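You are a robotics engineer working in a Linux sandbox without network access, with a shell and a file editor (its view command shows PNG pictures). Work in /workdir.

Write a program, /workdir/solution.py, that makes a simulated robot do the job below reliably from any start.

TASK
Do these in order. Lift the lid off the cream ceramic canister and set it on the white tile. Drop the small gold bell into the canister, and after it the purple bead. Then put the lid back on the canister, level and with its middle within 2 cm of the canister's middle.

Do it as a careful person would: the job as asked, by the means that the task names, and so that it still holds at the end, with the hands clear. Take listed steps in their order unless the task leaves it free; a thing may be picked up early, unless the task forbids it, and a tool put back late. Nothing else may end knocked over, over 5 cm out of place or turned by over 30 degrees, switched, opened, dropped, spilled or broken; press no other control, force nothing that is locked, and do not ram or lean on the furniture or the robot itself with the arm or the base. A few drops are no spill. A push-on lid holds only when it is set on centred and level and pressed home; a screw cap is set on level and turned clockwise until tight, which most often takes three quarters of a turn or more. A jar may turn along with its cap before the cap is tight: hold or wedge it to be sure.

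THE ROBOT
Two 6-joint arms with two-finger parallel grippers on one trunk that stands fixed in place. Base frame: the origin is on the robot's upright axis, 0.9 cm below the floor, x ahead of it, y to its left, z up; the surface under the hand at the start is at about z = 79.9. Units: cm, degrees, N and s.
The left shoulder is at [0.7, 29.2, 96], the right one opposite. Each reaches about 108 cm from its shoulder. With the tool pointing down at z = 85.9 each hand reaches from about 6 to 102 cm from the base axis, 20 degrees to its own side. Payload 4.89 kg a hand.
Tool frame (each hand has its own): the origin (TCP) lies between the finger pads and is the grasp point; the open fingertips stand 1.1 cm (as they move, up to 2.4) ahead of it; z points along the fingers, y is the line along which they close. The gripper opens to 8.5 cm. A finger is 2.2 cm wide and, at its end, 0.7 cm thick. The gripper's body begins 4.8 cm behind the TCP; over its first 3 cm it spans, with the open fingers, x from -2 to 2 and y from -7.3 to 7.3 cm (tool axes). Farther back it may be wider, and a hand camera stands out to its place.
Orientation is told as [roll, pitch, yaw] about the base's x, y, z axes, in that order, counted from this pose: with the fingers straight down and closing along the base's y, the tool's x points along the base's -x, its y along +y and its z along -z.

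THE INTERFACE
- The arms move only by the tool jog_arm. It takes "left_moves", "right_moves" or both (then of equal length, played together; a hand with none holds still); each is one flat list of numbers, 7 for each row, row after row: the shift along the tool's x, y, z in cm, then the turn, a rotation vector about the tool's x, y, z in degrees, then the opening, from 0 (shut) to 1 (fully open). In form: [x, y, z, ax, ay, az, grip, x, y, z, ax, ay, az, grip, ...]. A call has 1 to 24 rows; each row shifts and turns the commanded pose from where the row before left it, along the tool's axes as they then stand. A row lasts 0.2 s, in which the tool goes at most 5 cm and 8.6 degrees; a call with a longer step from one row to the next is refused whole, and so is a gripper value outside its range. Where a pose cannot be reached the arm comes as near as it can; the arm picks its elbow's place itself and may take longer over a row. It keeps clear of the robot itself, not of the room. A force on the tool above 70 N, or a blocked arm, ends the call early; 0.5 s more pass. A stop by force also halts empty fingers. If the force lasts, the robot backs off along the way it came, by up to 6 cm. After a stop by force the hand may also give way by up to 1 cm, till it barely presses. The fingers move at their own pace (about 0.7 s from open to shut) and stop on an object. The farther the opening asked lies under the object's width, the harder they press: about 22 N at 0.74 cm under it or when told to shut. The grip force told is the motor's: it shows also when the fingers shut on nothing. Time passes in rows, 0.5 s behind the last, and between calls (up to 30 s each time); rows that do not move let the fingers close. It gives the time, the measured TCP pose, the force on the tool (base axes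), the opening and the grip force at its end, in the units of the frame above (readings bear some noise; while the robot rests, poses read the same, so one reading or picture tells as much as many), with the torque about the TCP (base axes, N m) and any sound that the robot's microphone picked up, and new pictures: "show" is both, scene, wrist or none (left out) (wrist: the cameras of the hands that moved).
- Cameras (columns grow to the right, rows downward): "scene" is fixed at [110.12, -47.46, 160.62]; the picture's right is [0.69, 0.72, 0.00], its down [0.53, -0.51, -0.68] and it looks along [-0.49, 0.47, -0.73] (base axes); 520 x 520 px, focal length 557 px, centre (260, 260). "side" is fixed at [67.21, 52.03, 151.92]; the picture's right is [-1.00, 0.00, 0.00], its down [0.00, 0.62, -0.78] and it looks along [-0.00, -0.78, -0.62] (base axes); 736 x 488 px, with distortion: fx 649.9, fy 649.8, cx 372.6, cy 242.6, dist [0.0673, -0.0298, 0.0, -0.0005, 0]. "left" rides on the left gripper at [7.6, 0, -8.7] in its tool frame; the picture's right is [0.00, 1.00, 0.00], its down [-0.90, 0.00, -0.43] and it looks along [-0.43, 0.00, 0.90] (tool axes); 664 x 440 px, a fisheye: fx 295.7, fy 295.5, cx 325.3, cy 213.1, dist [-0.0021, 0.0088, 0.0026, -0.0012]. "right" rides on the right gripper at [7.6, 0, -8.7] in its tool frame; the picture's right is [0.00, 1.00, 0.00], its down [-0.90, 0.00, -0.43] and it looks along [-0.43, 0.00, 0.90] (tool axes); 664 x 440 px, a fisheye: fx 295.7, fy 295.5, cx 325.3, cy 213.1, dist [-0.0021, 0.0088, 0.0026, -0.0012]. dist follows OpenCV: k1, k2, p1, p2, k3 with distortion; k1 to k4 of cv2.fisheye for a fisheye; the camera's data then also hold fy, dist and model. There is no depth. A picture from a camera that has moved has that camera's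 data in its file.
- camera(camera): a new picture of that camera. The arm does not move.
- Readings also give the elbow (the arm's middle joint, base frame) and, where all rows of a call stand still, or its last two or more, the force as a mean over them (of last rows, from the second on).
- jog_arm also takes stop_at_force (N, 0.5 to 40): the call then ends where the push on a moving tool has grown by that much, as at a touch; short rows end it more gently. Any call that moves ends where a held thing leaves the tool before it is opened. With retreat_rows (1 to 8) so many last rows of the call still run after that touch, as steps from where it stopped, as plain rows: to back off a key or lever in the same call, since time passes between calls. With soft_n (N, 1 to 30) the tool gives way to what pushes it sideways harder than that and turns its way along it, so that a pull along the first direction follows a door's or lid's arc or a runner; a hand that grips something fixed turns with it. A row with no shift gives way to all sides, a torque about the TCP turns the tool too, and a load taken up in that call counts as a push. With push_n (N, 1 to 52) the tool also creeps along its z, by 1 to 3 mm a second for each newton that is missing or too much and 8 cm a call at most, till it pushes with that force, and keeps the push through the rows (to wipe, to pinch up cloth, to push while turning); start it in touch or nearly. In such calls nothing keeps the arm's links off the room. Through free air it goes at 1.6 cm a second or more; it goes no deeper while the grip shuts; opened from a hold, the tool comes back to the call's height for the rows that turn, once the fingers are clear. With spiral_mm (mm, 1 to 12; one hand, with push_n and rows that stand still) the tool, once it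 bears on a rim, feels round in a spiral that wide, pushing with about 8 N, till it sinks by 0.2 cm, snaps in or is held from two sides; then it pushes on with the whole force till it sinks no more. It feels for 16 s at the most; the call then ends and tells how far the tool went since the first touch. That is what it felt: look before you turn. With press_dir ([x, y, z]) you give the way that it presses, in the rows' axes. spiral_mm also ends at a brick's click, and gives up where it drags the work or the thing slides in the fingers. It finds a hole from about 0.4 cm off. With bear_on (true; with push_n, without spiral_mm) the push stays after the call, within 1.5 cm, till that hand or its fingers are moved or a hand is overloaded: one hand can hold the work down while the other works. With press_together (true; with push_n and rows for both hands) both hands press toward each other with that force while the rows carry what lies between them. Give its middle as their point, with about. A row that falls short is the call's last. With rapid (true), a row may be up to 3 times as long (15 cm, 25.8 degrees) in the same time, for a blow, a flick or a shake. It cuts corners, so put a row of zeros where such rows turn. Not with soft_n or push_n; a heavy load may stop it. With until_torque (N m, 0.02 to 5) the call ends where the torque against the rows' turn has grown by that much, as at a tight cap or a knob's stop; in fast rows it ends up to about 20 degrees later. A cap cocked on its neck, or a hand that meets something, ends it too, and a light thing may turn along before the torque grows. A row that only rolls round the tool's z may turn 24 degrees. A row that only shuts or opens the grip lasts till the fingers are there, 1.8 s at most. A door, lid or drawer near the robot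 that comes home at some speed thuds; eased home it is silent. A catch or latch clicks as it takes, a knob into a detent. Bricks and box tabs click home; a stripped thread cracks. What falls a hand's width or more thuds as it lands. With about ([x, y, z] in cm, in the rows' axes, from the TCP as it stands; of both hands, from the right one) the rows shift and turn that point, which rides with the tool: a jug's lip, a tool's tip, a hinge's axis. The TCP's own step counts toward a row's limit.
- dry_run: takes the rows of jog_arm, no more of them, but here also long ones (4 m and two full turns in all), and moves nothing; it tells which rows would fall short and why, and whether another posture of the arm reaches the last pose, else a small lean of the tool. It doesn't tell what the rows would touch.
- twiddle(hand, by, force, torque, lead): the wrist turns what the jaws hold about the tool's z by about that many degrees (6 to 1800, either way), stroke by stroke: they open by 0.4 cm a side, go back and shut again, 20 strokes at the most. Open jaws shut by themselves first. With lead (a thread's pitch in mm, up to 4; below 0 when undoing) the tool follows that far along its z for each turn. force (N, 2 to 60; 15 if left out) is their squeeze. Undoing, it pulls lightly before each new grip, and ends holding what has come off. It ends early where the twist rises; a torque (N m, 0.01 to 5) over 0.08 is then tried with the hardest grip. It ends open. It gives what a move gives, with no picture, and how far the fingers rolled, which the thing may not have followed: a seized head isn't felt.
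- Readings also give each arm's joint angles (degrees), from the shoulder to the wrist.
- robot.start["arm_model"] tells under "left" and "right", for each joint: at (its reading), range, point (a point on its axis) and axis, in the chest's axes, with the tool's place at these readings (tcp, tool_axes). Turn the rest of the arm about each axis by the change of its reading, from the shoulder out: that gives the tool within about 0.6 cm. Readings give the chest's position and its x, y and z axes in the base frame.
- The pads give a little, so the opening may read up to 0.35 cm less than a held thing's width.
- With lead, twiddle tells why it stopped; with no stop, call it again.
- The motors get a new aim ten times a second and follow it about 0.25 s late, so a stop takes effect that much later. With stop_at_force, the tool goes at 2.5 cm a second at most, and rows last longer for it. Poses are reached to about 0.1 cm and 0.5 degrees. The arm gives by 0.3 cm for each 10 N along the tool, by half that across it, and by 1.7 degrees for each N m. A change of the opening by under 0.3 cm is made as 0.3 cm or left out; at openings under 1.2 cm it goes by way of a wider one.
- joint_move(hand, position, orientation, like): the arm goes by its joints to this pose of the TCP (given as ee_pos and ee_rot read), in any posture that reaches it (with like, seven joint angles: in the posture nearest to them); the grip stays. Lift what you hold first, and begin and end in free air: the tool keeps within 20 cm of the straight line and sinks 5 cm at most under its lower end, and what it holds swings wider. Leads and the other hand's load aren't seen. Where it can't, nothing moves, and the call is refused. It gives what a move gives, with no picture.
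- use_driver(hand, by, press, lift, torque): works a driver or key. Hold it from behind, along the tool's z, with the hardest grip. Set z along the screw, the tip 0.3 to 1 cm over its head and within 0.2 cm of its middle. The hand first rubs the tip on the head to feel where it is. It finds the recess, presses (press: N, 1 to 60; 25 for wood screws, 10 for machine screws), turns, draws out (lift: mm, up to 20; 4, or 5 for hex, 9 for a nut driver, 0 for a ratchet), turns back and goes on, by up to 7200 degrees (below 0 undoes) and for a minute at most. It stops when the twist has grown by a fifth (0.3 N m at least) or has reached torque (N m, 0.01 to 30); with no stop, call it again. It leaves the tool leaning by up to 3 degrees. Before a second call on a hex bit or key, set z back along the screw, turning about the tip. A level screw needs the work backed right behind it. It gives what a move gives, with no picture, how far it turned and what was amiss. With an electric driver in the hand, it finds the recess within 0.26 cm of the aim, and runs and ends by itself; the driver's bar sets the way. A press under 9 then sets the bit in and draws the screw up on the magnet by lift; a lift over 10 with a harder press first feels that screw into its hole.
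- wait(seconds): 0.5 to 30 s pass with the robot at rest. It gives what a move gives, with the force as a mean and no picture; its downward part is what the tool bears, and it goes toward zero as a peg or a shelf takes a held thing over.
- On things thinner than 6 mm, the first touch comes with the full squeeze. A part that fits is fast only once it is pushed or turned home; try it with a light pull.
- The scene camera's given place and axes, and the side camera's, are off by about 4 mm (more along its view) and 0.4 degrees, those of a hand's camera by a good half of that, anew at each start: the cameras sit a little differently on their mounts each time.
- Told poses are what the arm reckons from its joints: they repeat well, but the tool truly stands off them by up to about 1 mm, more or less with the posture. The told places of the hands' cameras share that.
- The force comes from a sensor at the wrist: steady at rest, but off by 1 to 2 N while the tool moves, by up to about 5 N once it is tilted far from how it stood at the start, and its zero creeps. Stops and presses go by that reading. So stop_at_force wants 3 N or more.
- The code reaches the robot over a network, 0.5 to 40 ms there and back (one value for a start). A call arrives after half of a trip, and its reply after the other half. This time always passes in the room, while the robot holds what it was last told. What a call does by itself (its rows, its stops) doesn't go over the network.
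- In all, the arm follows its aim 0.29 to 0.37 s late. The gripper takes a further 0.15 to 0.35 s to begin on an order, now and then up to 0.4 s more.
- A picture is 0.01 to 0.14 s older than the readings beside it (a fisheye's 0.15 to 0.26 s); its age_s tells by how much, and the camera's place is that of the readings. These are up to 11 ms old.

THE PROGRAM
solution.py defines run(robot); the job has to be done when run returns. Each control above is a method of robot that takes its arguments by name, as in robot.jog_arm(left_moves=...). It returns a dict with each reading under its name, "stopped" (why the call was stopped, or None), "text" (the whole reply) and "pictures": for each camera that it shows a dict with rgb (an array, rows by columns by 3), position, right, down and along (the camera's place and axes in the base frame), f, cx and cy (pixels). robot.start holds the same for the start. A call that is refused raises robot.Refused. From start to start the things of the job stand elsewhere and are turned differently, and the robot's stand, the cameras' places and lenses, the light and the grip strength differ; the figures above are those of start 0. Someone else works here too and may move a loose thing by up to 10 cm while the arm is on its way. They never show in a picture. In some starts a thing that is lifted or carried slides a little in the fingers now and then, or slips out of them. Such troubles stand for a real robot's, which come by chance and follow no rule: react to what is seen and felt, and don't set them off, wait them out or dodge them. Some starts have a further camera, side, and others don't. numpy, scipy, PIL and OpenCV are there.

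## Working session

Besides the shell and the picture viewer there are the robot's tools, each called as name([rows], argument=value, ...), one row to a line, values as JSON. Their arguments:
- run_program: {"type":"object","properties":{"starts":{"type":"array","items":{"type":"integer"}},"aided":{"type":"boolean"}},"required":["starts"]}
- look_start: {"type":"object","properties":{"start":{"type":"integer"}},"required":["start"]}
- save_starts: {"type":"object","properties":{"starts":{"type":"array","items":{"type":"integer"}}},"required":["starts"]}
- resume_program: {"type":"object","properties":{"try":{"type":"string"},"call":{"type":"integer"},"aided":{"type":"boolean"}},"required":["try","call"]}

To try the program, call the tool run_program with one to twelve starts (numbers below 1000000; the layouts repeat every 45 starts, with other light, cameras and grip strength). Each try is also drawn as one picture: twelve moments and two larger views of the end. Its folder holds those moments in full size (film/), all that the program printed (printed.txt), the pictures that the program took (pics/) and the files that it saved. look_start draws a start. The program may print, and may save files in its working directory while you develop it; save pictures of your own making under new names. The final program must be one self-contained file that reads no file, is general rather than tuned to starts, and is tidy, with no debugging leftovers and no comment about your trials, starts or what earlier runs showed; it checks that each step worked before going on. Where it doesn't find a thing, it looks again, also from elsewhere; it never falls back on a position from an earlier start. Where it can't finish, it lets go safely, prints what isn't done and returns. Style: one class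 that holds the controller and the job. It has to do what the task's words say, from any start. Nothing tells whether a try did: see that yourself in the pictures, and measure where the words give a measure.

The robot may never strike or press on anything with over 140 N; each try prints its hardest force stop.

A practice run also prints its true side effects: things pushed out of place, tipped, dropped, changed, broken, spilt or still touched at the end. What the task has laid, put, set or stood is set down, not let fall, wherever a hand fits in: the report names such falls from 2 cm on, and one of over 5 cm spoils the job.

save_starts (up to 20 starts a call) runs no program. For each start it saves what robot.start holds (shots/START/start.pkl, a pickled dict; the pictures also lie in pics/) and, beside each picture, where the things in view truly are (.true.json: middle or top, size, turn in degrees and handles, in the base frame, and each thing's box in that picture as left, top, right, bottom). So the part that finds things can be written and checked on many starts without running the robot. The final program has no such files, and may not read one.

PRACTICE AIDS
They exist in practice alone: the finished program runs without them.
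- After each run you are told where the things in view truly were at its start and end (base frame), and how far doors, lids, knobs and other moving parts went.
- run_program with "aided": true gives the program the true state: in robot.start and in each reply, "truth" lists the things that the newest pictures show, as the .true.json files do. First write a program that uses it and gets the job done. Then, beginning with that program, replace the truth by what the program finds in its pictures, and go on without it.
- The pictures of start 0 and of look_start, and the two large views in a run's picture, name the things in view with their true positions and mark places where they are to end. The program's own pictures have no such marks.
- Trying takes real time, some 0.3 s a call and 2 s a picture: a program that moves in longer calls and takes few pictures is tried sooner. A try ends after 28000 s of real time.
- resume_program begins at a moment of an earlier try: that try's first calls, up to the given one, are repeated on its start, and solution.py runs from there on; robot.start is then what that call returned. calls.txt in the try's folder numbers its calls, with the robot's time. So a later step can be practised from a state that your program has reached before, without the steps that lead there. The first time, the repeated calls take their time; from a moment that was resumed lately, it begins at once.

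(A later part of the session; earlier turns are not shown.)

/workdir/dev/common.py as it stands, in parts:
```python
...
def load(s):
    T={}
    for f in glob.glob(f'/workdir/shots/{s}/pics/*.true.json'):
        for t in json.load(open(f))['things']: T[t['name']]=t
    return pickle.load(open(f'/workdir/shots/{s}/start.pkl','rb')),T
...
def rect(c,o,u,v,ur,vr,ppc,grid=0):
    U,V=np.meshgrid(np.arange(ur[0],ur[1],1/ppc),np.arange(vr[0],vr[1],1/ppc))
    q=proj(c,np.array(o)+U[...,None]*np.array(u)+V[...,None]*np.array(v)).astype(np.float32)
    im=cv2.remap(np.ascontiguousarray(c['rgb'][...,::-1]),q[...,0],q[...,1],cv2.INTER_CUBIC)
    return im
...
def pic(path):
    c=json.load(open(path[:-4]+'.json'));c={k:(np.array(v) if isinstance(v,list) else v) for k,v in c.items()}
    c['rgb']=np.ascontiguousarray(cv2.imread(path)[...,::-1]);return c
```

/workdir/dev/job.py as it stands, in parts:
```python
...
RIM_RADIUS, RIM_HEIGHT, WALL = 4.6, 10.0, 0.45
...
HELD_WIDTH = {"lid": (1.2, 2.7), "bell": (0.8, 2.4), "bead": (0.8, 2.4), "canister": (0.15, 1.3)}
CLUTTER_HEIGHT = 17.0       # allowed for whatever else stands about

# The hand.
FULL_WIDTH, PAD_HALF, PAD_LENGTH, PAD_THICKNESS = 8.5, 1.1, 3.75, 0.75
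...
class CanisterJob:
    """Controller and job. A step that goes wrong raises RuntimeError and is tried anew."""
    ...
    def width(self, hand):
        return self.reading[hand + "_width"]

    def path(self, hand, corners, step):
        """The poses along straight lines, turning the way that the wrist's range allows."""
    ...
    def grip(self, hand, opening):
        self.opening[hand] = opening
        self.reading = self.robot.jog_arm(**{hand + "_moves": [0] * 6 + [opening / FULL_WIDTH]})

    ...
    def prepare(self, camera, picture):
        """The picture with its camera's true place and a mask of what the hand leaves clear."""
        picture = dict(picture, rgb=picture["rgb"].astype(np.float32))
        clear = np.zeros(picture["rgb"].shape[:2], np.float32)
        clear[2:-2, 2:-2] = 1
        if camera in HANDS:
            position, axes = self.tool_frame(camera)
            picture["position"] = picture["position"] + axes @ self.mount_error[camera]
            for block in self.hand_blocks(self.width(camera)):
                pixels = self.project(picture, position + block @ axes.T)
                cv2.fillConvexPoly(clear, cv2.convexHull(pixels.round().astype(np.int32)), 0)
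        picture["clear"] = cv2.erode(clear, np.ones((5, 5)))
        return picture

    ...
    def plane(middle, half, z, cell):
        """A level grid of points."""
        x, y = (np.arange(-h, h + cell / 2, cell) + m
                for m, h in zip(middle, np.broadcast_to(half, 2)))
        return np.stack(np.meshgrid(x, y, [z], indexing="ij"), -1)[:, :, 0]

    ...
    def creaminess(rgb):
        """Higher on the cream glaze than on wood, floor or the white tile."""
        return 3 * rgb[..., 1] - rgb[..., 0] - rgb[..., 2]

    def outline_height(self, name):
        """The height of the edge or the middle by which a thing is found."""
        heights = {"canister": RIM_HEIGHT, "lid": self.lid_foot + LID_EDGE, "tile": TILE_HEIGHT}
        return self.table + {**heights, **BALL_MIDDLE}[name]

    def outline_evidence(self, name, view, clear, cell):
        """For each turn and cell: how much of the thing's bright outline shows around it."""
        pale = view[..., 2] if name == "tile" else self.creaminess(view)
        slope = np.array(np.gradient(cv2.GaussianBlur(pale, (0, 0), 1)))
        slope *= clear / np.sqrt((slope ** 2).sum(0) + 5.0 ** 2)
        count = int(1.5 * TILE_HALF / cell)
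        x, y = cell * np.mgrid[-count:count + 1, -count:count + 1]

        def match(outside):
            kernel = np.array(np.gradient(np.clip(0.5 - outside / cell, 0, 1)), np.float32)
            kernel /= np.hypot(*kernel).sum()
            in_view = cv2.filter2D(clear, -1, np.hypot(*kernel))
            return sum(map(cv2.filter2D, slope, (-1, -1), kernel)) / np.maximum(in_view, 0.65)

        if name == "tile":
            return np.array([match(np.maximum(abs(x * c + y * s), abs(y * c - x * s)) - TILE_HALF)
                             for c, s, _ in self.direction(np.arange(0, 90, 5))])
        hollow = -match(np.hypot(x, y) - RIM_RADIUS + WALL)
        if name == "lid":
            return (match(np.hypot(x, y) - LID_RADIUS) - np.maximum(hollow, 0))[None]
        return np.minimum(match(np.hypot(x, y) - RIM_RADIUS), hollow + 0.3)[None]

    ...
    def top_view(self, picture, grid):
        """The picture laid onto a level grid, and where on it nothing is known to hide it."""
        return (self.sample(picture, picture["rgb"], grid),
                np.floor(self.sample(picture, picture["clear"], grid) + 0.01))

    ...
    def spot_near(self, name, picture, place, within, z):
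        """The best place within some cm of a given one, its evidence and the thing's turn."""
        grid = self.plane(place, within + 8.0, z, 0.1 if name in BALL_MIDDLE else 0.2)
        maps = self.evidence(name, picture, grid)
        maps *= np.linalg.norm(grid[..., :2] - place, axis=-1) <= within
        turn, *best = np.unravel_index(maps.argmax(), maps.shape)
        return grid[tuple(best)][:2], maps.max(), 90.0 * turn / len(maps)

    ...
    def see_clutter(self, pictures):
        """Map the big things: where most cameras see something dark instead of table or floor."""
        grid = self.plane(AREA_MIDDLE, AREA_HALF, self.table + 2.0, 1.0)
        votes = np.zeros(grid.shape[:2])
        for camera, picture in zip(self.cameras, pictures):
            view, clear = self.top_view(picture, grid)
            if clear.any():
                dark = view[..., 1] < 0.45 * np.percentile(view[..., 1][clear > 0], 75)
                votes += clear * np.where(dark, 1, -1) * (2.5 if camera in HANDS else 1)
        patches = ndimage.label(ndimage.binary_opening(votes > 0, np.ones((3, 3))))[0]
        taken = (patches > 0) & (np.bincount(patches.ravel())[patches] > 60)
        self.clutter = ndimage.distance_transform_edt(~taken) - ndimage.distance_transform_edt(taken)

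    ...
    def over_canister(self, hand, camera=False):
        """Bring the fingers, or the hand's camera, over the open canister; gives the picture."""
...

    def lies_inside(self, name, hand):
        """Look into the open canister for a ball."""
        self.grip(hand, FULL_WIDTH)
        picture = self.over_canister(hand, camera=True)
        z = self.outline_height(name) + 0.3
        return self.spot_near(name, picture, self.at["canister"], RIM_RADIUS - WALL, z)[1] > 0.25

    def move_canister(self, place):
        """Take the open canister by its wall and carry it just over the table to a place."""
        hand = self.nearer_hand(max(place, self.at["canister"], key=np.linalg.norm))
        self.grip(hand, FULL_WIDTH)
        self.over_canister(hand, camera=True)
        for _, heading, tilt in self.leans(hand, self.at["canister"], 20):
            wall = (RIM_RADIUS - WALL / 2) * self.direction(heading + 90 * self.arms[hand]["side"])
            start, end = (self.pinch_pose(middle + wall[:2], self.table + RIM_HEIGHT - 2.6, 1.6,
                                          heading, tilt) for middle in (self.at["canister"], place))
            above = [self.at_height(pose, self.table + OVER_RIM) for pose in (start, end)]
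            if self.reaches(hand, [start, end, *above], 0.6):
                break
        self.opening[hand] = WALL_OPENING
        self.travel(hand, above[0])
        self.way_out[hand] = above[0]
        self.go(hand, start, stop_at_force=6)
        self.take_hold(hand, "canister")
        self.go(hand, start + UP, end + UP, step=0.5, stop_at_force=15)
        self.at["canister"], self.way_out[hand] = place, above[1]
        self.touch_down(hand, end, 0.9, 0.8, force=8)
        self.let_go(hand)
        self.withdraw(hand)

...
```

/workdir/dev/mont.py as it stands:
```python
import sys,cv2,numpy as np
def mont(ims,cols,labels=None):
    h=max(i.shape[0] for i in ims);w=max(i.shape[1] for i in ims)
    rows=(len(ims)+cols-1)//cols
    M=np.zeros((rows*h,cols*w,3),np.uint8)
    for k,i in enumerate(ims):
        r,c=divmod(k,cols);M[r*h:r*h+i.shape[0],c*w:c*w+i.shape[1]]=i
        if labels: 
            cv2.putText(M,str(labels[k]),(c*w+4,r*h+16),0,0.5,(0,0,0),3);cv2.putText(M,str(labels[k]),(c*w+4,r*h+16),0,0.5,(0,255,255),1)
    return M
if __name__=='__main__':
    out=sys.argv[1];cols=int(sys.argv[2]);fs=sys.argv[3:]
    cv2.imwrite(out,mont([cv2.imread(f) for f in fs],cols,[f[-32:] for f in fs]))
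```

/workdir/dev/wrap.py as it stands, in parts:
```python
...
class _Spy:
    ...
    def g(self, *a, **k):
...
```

```bash
cd /workdir/dev && cat > ds.py <<'E'
from common import *
import re,types,job,ast
from numpy import array
NM={"canister lid":"lid","canister":"canister","fern tile":"tile","jingle bell":"bell","wooden bead":"bead","thimble":"thimble"}
def frames(run):
    """yields (J, n, cam, picture, truth)"""
    s=int(run.split('start')[1]);d,T0=load(0)
    J=job.CanisterJob(types.SimpleNamespace(start=d));L=open(run+'/log.txt').read().split('\n')
    m=[l for l in L if l.startswith('mount')]
    if m: J.mount_error=eval(m[0][6:])
    R={};T={};pend=None
    for h in job.HANDS:
        c=pic(f'{run}/pics/000_{h}.png');A=np.diag([-1,1,-1.]);R[h+'_ee_pos']=c['position']-A@job.CAMERA_PLACE;R[h+'_ee_rot']=[0,0,0];R[h+'_width']=8.5
    for l in L+['']:
        m=re.match(r'\s+true (.*) (\[.*\]) yaw (\S+) tilt (\S+)',l)
        if m: T[NM[m[1]]]=np.array(eval(m[2])+[float(m[3]),float(m[4])]);continue
        if pend:
            n,cam=pend;pend=None;f=f'{run}/pics/{n:03d}_{cam}.png'
            if os.path.exists(f):
                J.reading=dict(R)
                if 'canister' in T: J.table=T['tile'][2]-.3
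                yield J,n,cam,J.prepare(cam,pic(f)),dict(T)
        m=re.match(r'\s+(\d+) cam (\w+)',l)
        if m: pend=int(m[1]),m[2];continue
        m=re.match(r'\s+\d+ \. \S+ (\w) (\[.*?\]) (\[.*?\]) F \[.*?\] w (\S+)',l)
        if m: h={'l':'left','r':'right'}[m[1]];R[h+'_ee_pos']=eval(m[2]);R[h+'_ee_rot']=eval(m[3]);R[h+'_width']=float(m[4])
def bgr(v): return np.ascontiguousarray(np.clip(v,0,255).astype(np.uint8)[...,::-1])
E
cat > t3.py <<'E'
from ds import *
ims=[];lab=[]
for run in sorted(glob.glob('/workdir/runs/004*')):
  for J,n,cam,p,T in frames(run):
    if np.linalg.norm(T['lid'][:2]-T['canister'][:2])<9: continue
    c=T['canister'][:2];z=J.outline_height('canister')
    if cam in job.HANDS and np.linalg.norm(p['position'][:2]-c)>25: continue
    pl,ev,_=J.spot_near('canister',p,c,1.5,z)
    if ev<(.65 if cam in job.HANDS else .4) and len(ims)<60:
        v,cl=J.top_view(p,J.plane(c,8,z,.1));ims.append(np.hstack([bgr(v*(.5+.5*cl[...,None])),bgr(np.dstack([J.creaminess(v)*.8]*3))]));lab.append('%s %d %s %.2f'%(run.split('start')[1],n,cam[:2],ev))
cv2.imwrite('m1.png',mont(ims[::2],5,lab[::2]))
E
python3 t3.py; ls ../runs/004_start2/pics | wc -l
```

```text
150
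```

View /workdir/dev/m1.png

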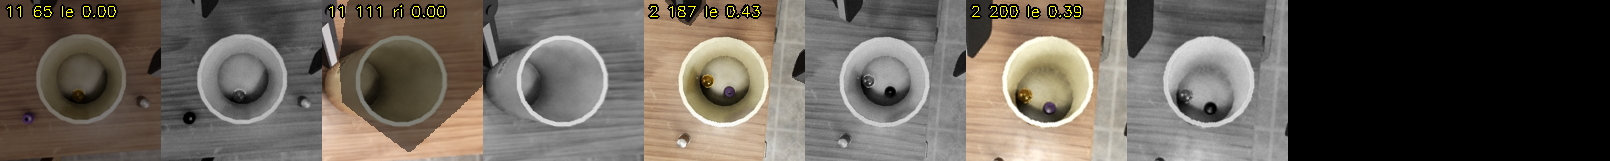

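```bash
cd /workdir && ls runs/004_start16/pics/*.png | xargs -n1 basename | tr '\n' ' '; grep "cam " runs/004_start16/log.txt | tr -d '\n' | tr -s ' '; head -8 runs/004_start16/calls.txt | cut -c1-150; cat runs/004_start16/pics/005_right.json
```

```text
000_left.png 000_right.png 000_scene.png 000_side.png 005_right.png 009_right.png 011_right.png 024_right.png 034_right.png 035_scene.png 036_right.png 037_left.png 038_side.png 043_left.png 047_left.png 057_left.png 065_left.png 066_scene.png 067_right.png 068_left.png 069_side.png 072_left.png 077_right.png 081_left.png 082_scene.png 083_right.png 084_left.png 085_side.png 088_left.png 093_right.png 097_right.png 100_right.png 115_right.png 118_right.png 128_right.png 136_right.png 139_right.png 153_right.png 155_right.png 158_right.png 168_right.png 171_right.png 179_right.png  4 cam right 7 cam right 9 cam right 19 cam right 27 cam right 28 cam scene 29 cam right 30 cam left 31 cam side 35 cam left 38 cam left 46 cam left 53 cam left 54 cam scene 55 cam right 56 cam left 57 cam side 60 cam left 64 cam right 67 cam left 68 cam scene 69 cam right 70 cam left 71 cam side 74 cam left 78 cam right 81 cam right 84 cam right 96 cam right 99 cam right 107 cam right 114 cam right 117 cam right 129 cam right 131 cam right 133 cam right 142 cam right 145 cam right 152 cam right1 2.6 s jog_arm
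2 4.6 s jog_arm
3 9.3 s jog_arm
4 9.3 s camera
5 13.4 s jog_arm
6 15.1 s jog_arm
7 15.1 s camera
8 16.8 s jog_arm
{"position": [84.8, -3.36, 112.52], "right": [0.5828, -0.8126, 0.0007], "down": [-0.8125, -0.5828, 0.0128], "along": [-0.0099, -0.0081, -0.9999], "f": 295.7, "cx": 325.3, "cy": 213.1, "fy": 295.5, "dist": [-0.0021, 0.0088, 0.0026, -0.0012], "model": "fisheye", "age_s": 0.153}
```

```bash
cd /workdir/dev && python3 - <<'E'
s=open('ds.py').read()
s=s.replace("R={};T={};pend=None","R={};T={};pend=None;F=sorted((f for f in glob.glob(run+'/pics/*.png') if '/000_' not in f),key=lambda f:int(os.path.basename(f).split('_')[0]))")
s=s.replace("f=f'{run}/pics/{n:03d}_{cam}.png'","f=F.pop(0) if F else '';assert not f or cam in f[-10:]")
open('ds.py','w').write(s)
E
python3 t3.py
```

```text
(no output)
```

View /workdir/dev/m1.png

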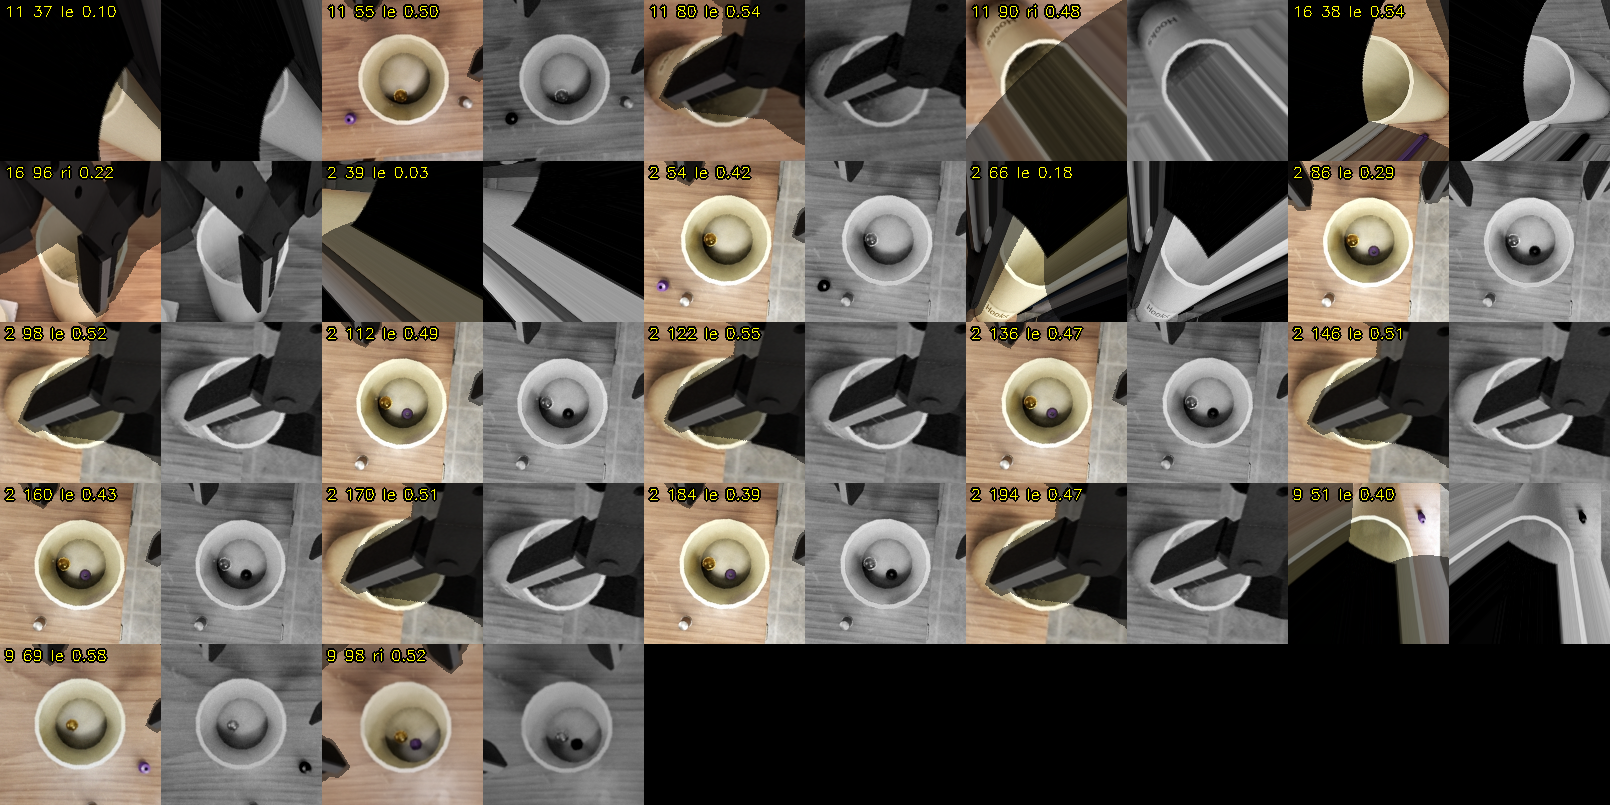

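```bash
cd /workdir/dev && python3 - <<'E'
from common import *
for s in range(0,20,2):
    d,T=load(s);c=d['pictures']['left'];g=c['rgb'].max(-1);h,w=g.shape;Y,X=np.mgrid[:h,:w]
    o=[]
    for cx,cy in((c['cx'],c['cy']),(w/2,h/2)):
        r=np.hypot(X-cx,Y-cy);o.append(np.percentile(r[g>40],99.99).round())
    print(s,g.shape,c['f'],c['cx'],c['cy'],c.get('model'),o,{k:(v['rgb'].shape,v.get('model')) for k,v in d['pictures'].items() if k in('scene','side')})
E
cat > t4.py <<'E'
from ds import *
import sys
D=[]
for run in sorted(glob.glob('/workdir/runs/004*')):
  for J,n,cam,p,T in frames(run):
    if np.linalg.norm(T['lid'][:2]-T['canister'][:2])<9 or n>135: continue
    c=T['canister'][:2];z=J.outline_height('canister');g=J.plane(c,9,z,.2);v,cl=J.top_view(p,g)
    ring=abs(np.linalg.norm(g[...,:2]-c,axis=-1)-4.6)<.2
    if cl[ring].mean()<.7: continue
    kind='fix' if cam not in job.HANDS else 'near' if np.linalg.norm(p['position'][:2]-c)<20 else 'far'
    e=[]
    for w in(.45,.6,.75,.9):
        job.WALL=w;e.append(J.spot_near('canister',p,c,1.5,z)[1])
    D.append((kind,e))
for k in('fix','near','far'):
    a=np.array([e for kk,e in D if kk==k]);print(k,len(a));print(np.percentile(a,[0,10,50],axis=0).round(2))
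E
python3 t4.py
```

```text
0 (440, 664) 295.7 325.3 213.1 fisheye [np.float64(336.0), np.float64(345.0)] {'scene': ((520, 520, 3), None), 'side': ((488, 736, 3), 'radial')}
2 (440, 664) 295.7 325.3 213.1 fisheye [np.float64(336.0), np.float64(345.0)] {'scene': ((520, 520, 3), None), 'side': ((488, 736, 3), 'radial')}
4 (440, 664) 295.7 325.3 213.1 fisheye [np.float64(337.0), np.float64(346.0)] {'scene': ((520, 520, 3), None), 'side': ((488, 736, 3), 'radial')}
6 (440, 664) 295.7 325.3 213.1 fisheye [np.float64(337.0), np.float64(345.0)] {'scene': ((520, 520, 3), None), 'side': ((488, 736, 3), 'radial')}
8 (440, 664) 295.7 325.3 213.1 fisheye [np.float64(337.0), np.float64(345.0)] {'scene': ((520, 520, 3), None), 'side': ((488, 736, 3), 'radial')}
10 (440, 664) 295.7 325.3 213.1 fisheye [np.float64(336.0), np.float64(345.0)] {'scene': ((520, 520, 3), None), 'side': ((488, 736, 3), 'radial')}
12 (440, 664) 295.7 325.3 213.1 fisheye [np.float64(337.0), np.float64(346.0)] {'scene': ((520, 520, 3), None), 'side': ((488, 736, 3), 'radial')}
14 (440, 664) 295.7 325.3 213.1 fisheye [np.float64(336.0), np.float64(345.0)] {'scene': ((520, 520, 3), None), 'side': ((488, 736, 3), 'radial')}
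16 (440, 664) 295.7 325.3 213.1 fisheye [np.float64(336.0), np.float64(345.0)] {'scene': ((520, 520, 3), None), 'side': ((488, 736, 3), 'radial')}
18 (440, 664) 295.7 325.3 213.1 fisheye [np.float64(336.0), np.float64(345.0)] {'scene': ((520, 520, 3), None), 'side': ((488, 736, 3), 'radial')}
fix 26
[[0.01 0.01 0.01 0.01]
 [0.63 0.63 0.63 0.63]
 [0.78 0.86 0.86 0.8 ]]
near 50
[[0.29 0.73 0.73 0.73]
 [0.41 0.89 0.9  0.9 ]
 [0.71 0.93 0.94 0.93]]
far 8
[[0.6  0.6  0.6  0.6 ]
 [0.69 0.69 0.69 0.69]
 [0.83 0.83 0.83 0.81]]
```

```bash
cd /workdir/dev && python3 - <<'E'
s=open('job.py').read()
s=s.replace("hollow = -match(np.hypot(x, y) - RIM_RADIUS + WALL)","hollow = -match(np.hypot(x, y) - RIM_RADIUS + WALL + cell)")
s=s.replace('''        clear[2:-2, 2:-2] = 1
''','''        clear[2:-2, 2:-2] = 1
        if picture.get("model") == "fisheye":
            rows, columns = np.indices(clear.shape)
            clear *= np.hypot(columns - picture["cx"], rows - picture["cy"]) < 1.12 * picture["f"]
''')
open('job.py','w').write(s)
E
cat > t5.py <<'E'
from ds import *
import sys
ims=[];lab=[]
for run in sorted(glob.glob('/workdir/runs/'+sys.argv[1])):
  k=0
  for J,n,cam,p,T in frames(run):
    c=T['canister'][:2]
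    if np.linalg.norm(T['lid'][:2]-c)<9 or cam not in job.HANDS or np.linalg.norm(p['position'][:2]-c)>2.5: continue
    k+=1
    if k>3: break
    z=J.table+1.2;v,cl=J.top_view(p,J.plane(c,6,z,.1));L=np.log(v+12)
    e=[J.spot_near(b,p,c,4.15,z)[1] for b in('bell','bead')]
    ims.append(np.hstack([bgr(v),bgr(np.dstack([128+200*(L[...,2]-L[...,1])]*3)),bgr(np.dstack([128+300*(L[...,0]-L[...,1])]*3))]));lab.append('%s %d %.2f %.2f'%(run.split('start')[1],n,*e))
    o=''
    for b in('bell','bead'):
        if np.linalg.norm(T[b][:2]-c)<4: 
            q=J.top_view(p,J.plane(T[b][:2],.6,z,.1))[0];o+=' %s %s'%(b,np.median(q.reshape(-1,3),0))
    print(lab[-1],o,'floor',np.median(v[30:90,30:90].reshape(-1,3),0))
cv2.imwrite('m1.png',mont(ims,4,lab))
E
python3 t5.py '004*'
```

```text
11 52 0.32 0.00  bell [73.96875 47.28125  8.53125] floor [168.60352 153.49219 128.19287]
11 55 0.37 0.00  bell [84.47461 53.34375 11.5625 ] floor [172.89648 157.14844 131.78125]
11 70 0.33 0.00  bell [93.51172   59.304688  14.0234375] floor [169.20312 153.77002 128.66602]
16 53 0.78 0.00  bell [97.60156  66.64844  15.765625] floor [150.2041  137.92773 104.60986]
16 56 0.79 0.00  bell [87.90332  62.387695 13.564453] floor [136.37402 124.71973  93.9624 ]
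16 67 0.80 0.00  bell [104.44531   72.68359   15.902344] floor [153.4375  141.45947 106.95508]
2 54 0.40 0.00  bell [107.25      71.125     19.570312] floor [192.3584  183.76709 152.1748 ]
2 57 0.40 0.00  bell [98.04492  70.36328  17.341797] floor [182.22266 174.17578 144.47656]
2 81 0.42 0.23  bell [119.76074   84.25      21.893555] bead [75.38672  54.424805 83.08203 ] floor [190.97412 181.24414 147.6665 ]
9 66 0.76 0.00  bell [136.36719  103.77539   38.234375] floor [179.25098 172.50293 147.70312]
9 69 0.76 0.00  bell [131.     98.375  38.   ] floor [162.34961 156.27295 133.87646]
9 94 0.58 0.37  bell [133.20312   99.606445  38.316406] bead [67.0625   45.398438 82.328125] floor [168.1875  160.34326 136.02344]
```

View /workdir/dev/m1.png

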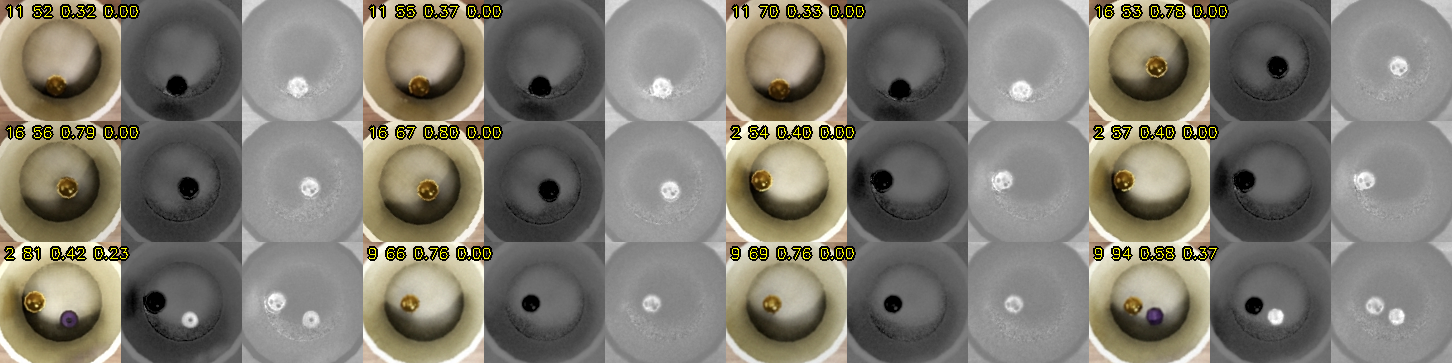

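```bash
cd /workdir/dev && python3 - <<'E'
s=open('job.py').read()
old=s[s.index("    def lies_inside(self"):s.index("    def move_canister(self")]
new='''    def contents(self, picture):
        """The balls that a picture from over the open canister shows on its pale floor."""
        cell = 0.1
        grid = self.plane(self.at["canister"], RIM_RADIUS, self.table + 1.2, cell)
        view, clear = self.top_view(picture, grid)
        floor = clear * (np.linalg.norm(grid[..., :2] - self.at["canister"], axis=-1) < 4.0) > 0
        red, green, blue = np.log(cv2.GaussianBlur(view, (0, 0), 1)[floor] + 12).T
        redder, bluer = (tint - np.median(tint) for tint in (red - green, blue - green))
        patches = {"bell": bluer < -0.3, "bead": bluer > 0.25}
        return [name for name, patch in patches.items()
                if np.sum(patch & (redder > 0.07)) * cell ** 2 > 0.6]

    def lies_inside(self, name, hand):
        self.grip(hand, FULL_WIDTH)
        return name in self.contents(self.over_canister(hand, camera=True))

'''
s=s.replace(old,new)
open('job.py','w').write(s)
E
cat > t6.py <<'E'
from ds import *
import sys
for run in sorted(glob.glob('/workdir/runs/'+sys.argv[1])):
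  o=run.split('start')[1]+':'
  for J,n,cam,p,T in frames(run):
    c=T['canister'][:2]
    if np.linalg.norm(T['lid'][:2]-c)<9 or cam not in job.HANDS or np.linalg.norm(p['position'][:2]-c)>4.5 or n>135 or J.width(cam)<8: continue
    cell=.1;grid=J.plane(c,4.6,J.table+1.2,cell);view,clear=J.top_view(p,grid)
    floor=clear*(np.linalg.norm(grid[...,:2]-c,axis=-1)<4)>0
    red,green,blue=np.log(cv2.GaussianBlur(view,(0,0),1)[floor]+12).T
    r,b=(t-np.median(t) for t in(red-green,blue-green))
    o+=' [%d %s%.1f %s%.1f]'%(n,'+-'[int(np.linalg.norm(T['bell'][:2]-c)>4)],np.sum((b<-.3)&(r>.07))*.01,'+-'[int(np.linalg.norm(T['bead'][:2]-c)>4)],np.sum((b>.25)&(r>.07))*.01)
  print(o)
E
python3 t6.py '004*'; cd ..; cut -c1-170 runs/004_start9/log.txt | grep -v "cam \|spot_near\|fit_circle" | sed -n '/open_canister/,/drop_ball .*None/p' | head -60
```

```text
11: [52 +2.9 -0.0] [55 +3.2 -0.0] [70 +3.1 -0.0] [73 +3.4 -0.0] [111 +3.0 +2.2] [115 +3.1 +2.1]
16: [53 +2.6 -0.0] [56 +2.6 -0.0] [67 +2.9 -0.0] [70 +2.7 -0.0] [84 +2.5 -0.0] [114 +2.8 +2.4] [117 +2.8 +2.5] [129 +2.7 +2.5]
2: [54 +3.1 -0.0] [57 +3.0 -0.0] [81 +3.4 +2.1] [86 +3.1 +2.1] [89 +3.1 +2.1] [112 +3.2 +2.0] [115 +3.2 +2.0]
9: [66 +2.0 -0.0] [69 +2.1 -0.0] [94 +2.0 +2.2] [98 +2.2 +2.1]
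* open_canister [] None 
* spot ['canister'] (([86.25,  9.5 ]), (0.6156903)) 
* search ['canister'] 88.83942443786151 at [86.25  9.5 ] ERR [0.05 0.2 ]
* spot ['bell'] (([65.75, 20.75]), (1.2244549)) 
* search ['bell'] 79.78942443786151 at [65.75 20.75] ERR [-0.35 -0.15]
* plan_pick ['bell'] ('right', 3.9, ([ 65.87,  20.45,  81.61, 111.4 ,  17.5 ]), ([ 65.87,  20.45,  93.84, 111.4 ,  17.5 ])) 
* plan_pick ['bell'] ('right', 3.9, ([ 65.87,  20.45,  81.61, 111.4 ,  17.5 ]), ([ 65.87,  20.45,  93.84, 111.4 ,  17.5 ])) 
    33 . 63.9 r [89.58, -31.24, 97.35] [0.1, 22.7, -137.3] F [-0.3, 0.7, 0.3] w 8.53 
    34 . 67.9 r [66.13, 20.51, 93.72] [-0.3, 17.4, -68.9] F [0.1, 0.1, 1.2] w 8.53 
* see ['bell'] 0.3162277660172087 at [66.05 20.85] ERR [-0.05 -0.05]
* see ['canister'] inf at [86.25  9.5 ] ERR [0.05 0.2 ]
* see_trinkets [] None []
* plan_pick ['bell'] ('right', 3.9, ([ 66.17,  20.55,  81.61, 111.3 ,  17.5 ]), ([ 66.17,  20.55,  93.84, 111.3 ,  17.5 ])) 
    36 . 70.6 r [66.15, 20.53, 93.84] [-0.2, 17.5, -68.9] F [-0.1, 0.0, 0.6] w 3.93 
    37 . 75.0 r [66.26, 20.64, 84.65] [-0.2, 17.5, -68.9] F [-0.5, 0.2, 1.4] w 3.93 
        true jingle bell [72.4, 16.1, 79.9] yaw 102.0 tilt 0
* see ['bell'] inf at [66.05 20.85] ERR [-6.35  4.75]
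!! drop_ball ['bell'] the bell has shifted
    40 . 78.3 r [66.1, 20.5, 93.83] [0.7, 17.5, -68.2] F [-0.4, 0.2, 0.5] w 3.93 
    41 . 81.8 r [49.96, -33.96, 111.96] [-0.3, 0.0, -108.1] F [-0.2, 0.5, 0.1] w 3.93 
* recover [] None 
* spot ['canister'] (([86.25,  9.5 ]), (0.5586068)) 
* search ['canister'] 88.83942443786151 at [86.25  9.5 ] ERR [0.05 0.2 ]
* spot ['bell'] (([72.  , 16.25]), (0.87029266)) 
* search ['bell'] 79.78942443786151 at [72.   16.25] ERR [-0.4   0.15]
* plan_pick ['bell'] ('left', 3.9, ([ 71.92,  16.56,  81.61, -76.31,  17.5 ]), ([ 71.92,  16.56,  93.84, -76.31,  17.5 ])) 
* plan_pick ['bell'] ('left', 3.9, ([ 71.92,  16.56,  81.61, -76.31,  17.5 ]), ([ 71.92,  16.56,  93.84, -76.31,  17.5 ])) 
    46 . 84.9 l [49.99, 33.93, 111.84] [-0.1, -0.1, 165.2] F [-0.1, 0.2, -0.4] w 8.53 
    47 . 87.4 l [71.87, 16.53, 93.82] [0.1, 17.3, 103.6] F [-0.4, -0.1, -1.0] w 8.53 
* see ['bell'] 0.721110255092887 at [72.6  15.85] ERR [ 0.2  -0.25]
* see ['canister'] 0.4878709562409743 at [86.24  9.01] ERR [ 0.04 -0.29]
* see_trinkets [] None [[72.4, 15.9], [86.5, 24.6]]
* plan_pick ['bell'] ('left', 3.9, ([ 72.52,  16.16,  81.61, -76.43,  17.5 ]), ([ 72.52,  16.16,  93.84, -76.43,  17.5 ])) 
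    49 . 89.9 l [72.59, 16.17, 93.82] [0.1, 17.4, 103.6] F [-0.6, 0.3, -0.6] w 3.93 
    50 . 94.3 l [72.53, 16.12, 84.62] [-0.3, 17.7, 103.5] F [-0.1, -0.2, -0.1] w 3.93 
* see ['bell'] 0.2236067977499893 at [72.4  15.95] ERR [ 0.   -0.15]
    52 . 96.3 l [72.31, 16.25, 81.96] [0.1, 17.4, 103.6] F [-0.1, 0.0, -0.3] w 3.93 
    53 . 98.7 l [72.31, 16.26, 81.41] [0.1, 17.4, 103.6] F [0.1, -0.6, 0.5] w 3.93 stopped in row 10 (left hand): TOUCH; the commanded pose now lies on the row's line, as
* touch_down ['left'] 0.07403329238418621 tableERR -0.16
    54 . 99.6 l [72.31, 16.26, 81.66] [0.1, 17.4, 103.6] F [-0.2, -0.3, -0.5] w 3.93 
    55 . 101.3 l [72.3, 16.27, 81.65] [-0.3, 17.7, 103.4] F [0.0, -0.4, -0.3] w 1.2 
    56 . 102.6 l [72.53, 16.19, 84.57] [0.1, 17.4, 103.6] F [-0.5, -0.2, -1.3] w 1.2 
    57 . 104.3 l [72.49, 16.21, 93.9] [0.1, 17.4, 103.6] F [-0.4, 0.1, -0.8] w 1.2 
    58 . 106.5 l [85.98, 9.17, 93.85] [0.1, 22.6, 148.0] F [-0.3, -0.2, -0.8] w 1.2 
        true jingle bell [86.3, 9.0, 92.2] yaw 148.0 tilt 5
* see ['canister'] 0.21526807326472008 at [86.24  9.23] ERR [ 0.04 -0.07]
    60 . 108.4 l [85.91, 9.51, 91.15] [0.1, 22.6, 147.9] F [-0.3, -1.0, -0.5] w 1.2 
    61 . 109.7 l [85.91, 9.52, 91.14] [0.1, 22.6, 147.9] F [-0.2, -0.7, 0.0] w 1.81  heard: thud
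    62 . 111.0 l [85.91, 9.52, 91.15] [0.1, 22.6, 147.9] F [-0.4, -0.8, -0.3] w 2.6 
    63 . 112.2 l [85.82, 9.41, 93.88] [0.1, 22.6, 147.9] F [-0.6, -0.7, -1.0] w 2.6 
    64 . 113.9 l [85.82, 9.41, 93.87] [0.1, 22.6, 147.9] F [-0.6, -0.6, -1.3] w 8.48 
    65 . 114.8 l [82.74, 11.49, 93.81] [0.1, 22.7, 147.9] F [0.2, -0.5, -0.7] w 8.48 
        true jingle bell [86.3, 7.9, 80.0] yaw -167.0 tilt 90
* see ['canister'] 0.1751212543052039 at [86.11  9.34] ERR [-0.09  0.04]
* lies_inside ['bell', 'left'] True 
* drop_ball ['bell'] None 
```

```bash
cd /workdir/dev && python3 - <<'E'
from common import *
ims=[];lab=[]
for s in (13,11):
  d,T=load(s);z0=T['canister']['foot_top_z'][0]
  print({k:v['position'] for k,v in d['pictures'].items()})
  for h in(0,4,8,12):
    a=[rect(d['pictures'][c],(0,0,z0+h),(0,1,0),(1,0,0),(-25,35),(35,70),6) for c in('side','scene')]
    ims.append(cv2.addWeighted(a[0],.5,a[1],.5,0));lab.append('%d +%d'%(s,h))
cv2.imwrite('m1.png',mont(ims,4,lab))
E
```

```text
{'scene': array([ 81.84,  69.53, 149.67]), 'right': array([ 37.61, -14.35, 128.9 ]), 'left': array([ 44.1 ,  21.47, 122.67]), 'side': array([133.82,  18.65, 149.68])}
{'scene': array([119.47,  84.79, 181.75]), 'right': array([ 38.76, -10.12, 126.96]), 'left': array([ 44.02,  32.96, 125.8 ]), 'side': array([134.58,  21.16, 162.98])}
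```

View /workdir/dev/m1.png

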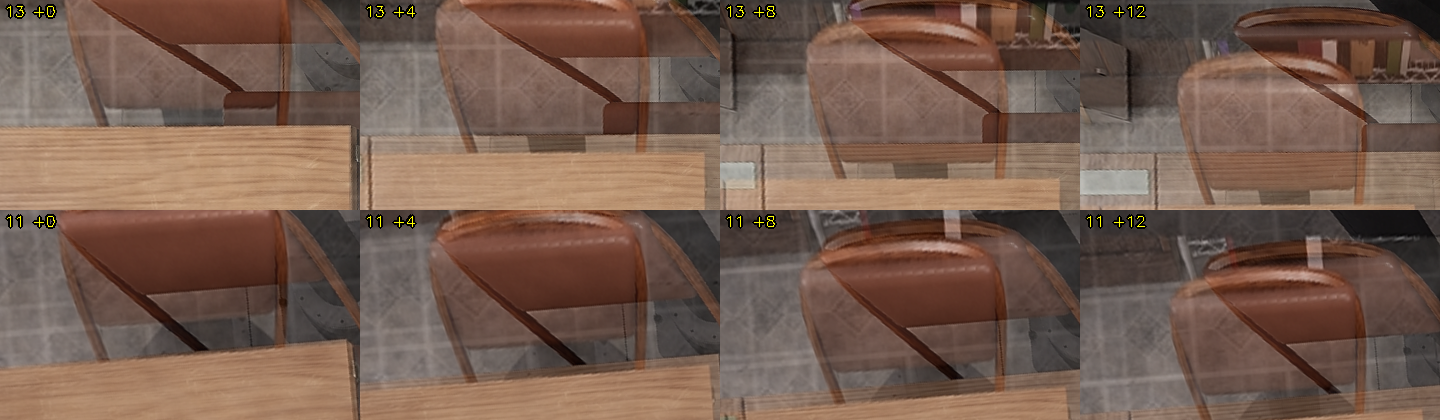

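```bash
cd /workdir/dev && python3 - <<'E'
s=open('job.py').read()
s=s.replace('''        patches = ndimage.label(''','''        votes[grid[..., 0] < CLUTTER_FROM] = 0
        patches = ndimage.label(''')
s=s.replace('''CLUTTER_HEIGHT = 17.0       # allowed for whatever else stands about
''','''CLUTTER_HEIGHT = 17.0       # allowed for whatever else stands about
CLUTTER_FROM = 66.0         # nearer than this x the arms pass high over everything
''')
open('job.py','w').write(s)
E
cat job.py wrap.py > ../solution.py
```

```text
(no output)
```

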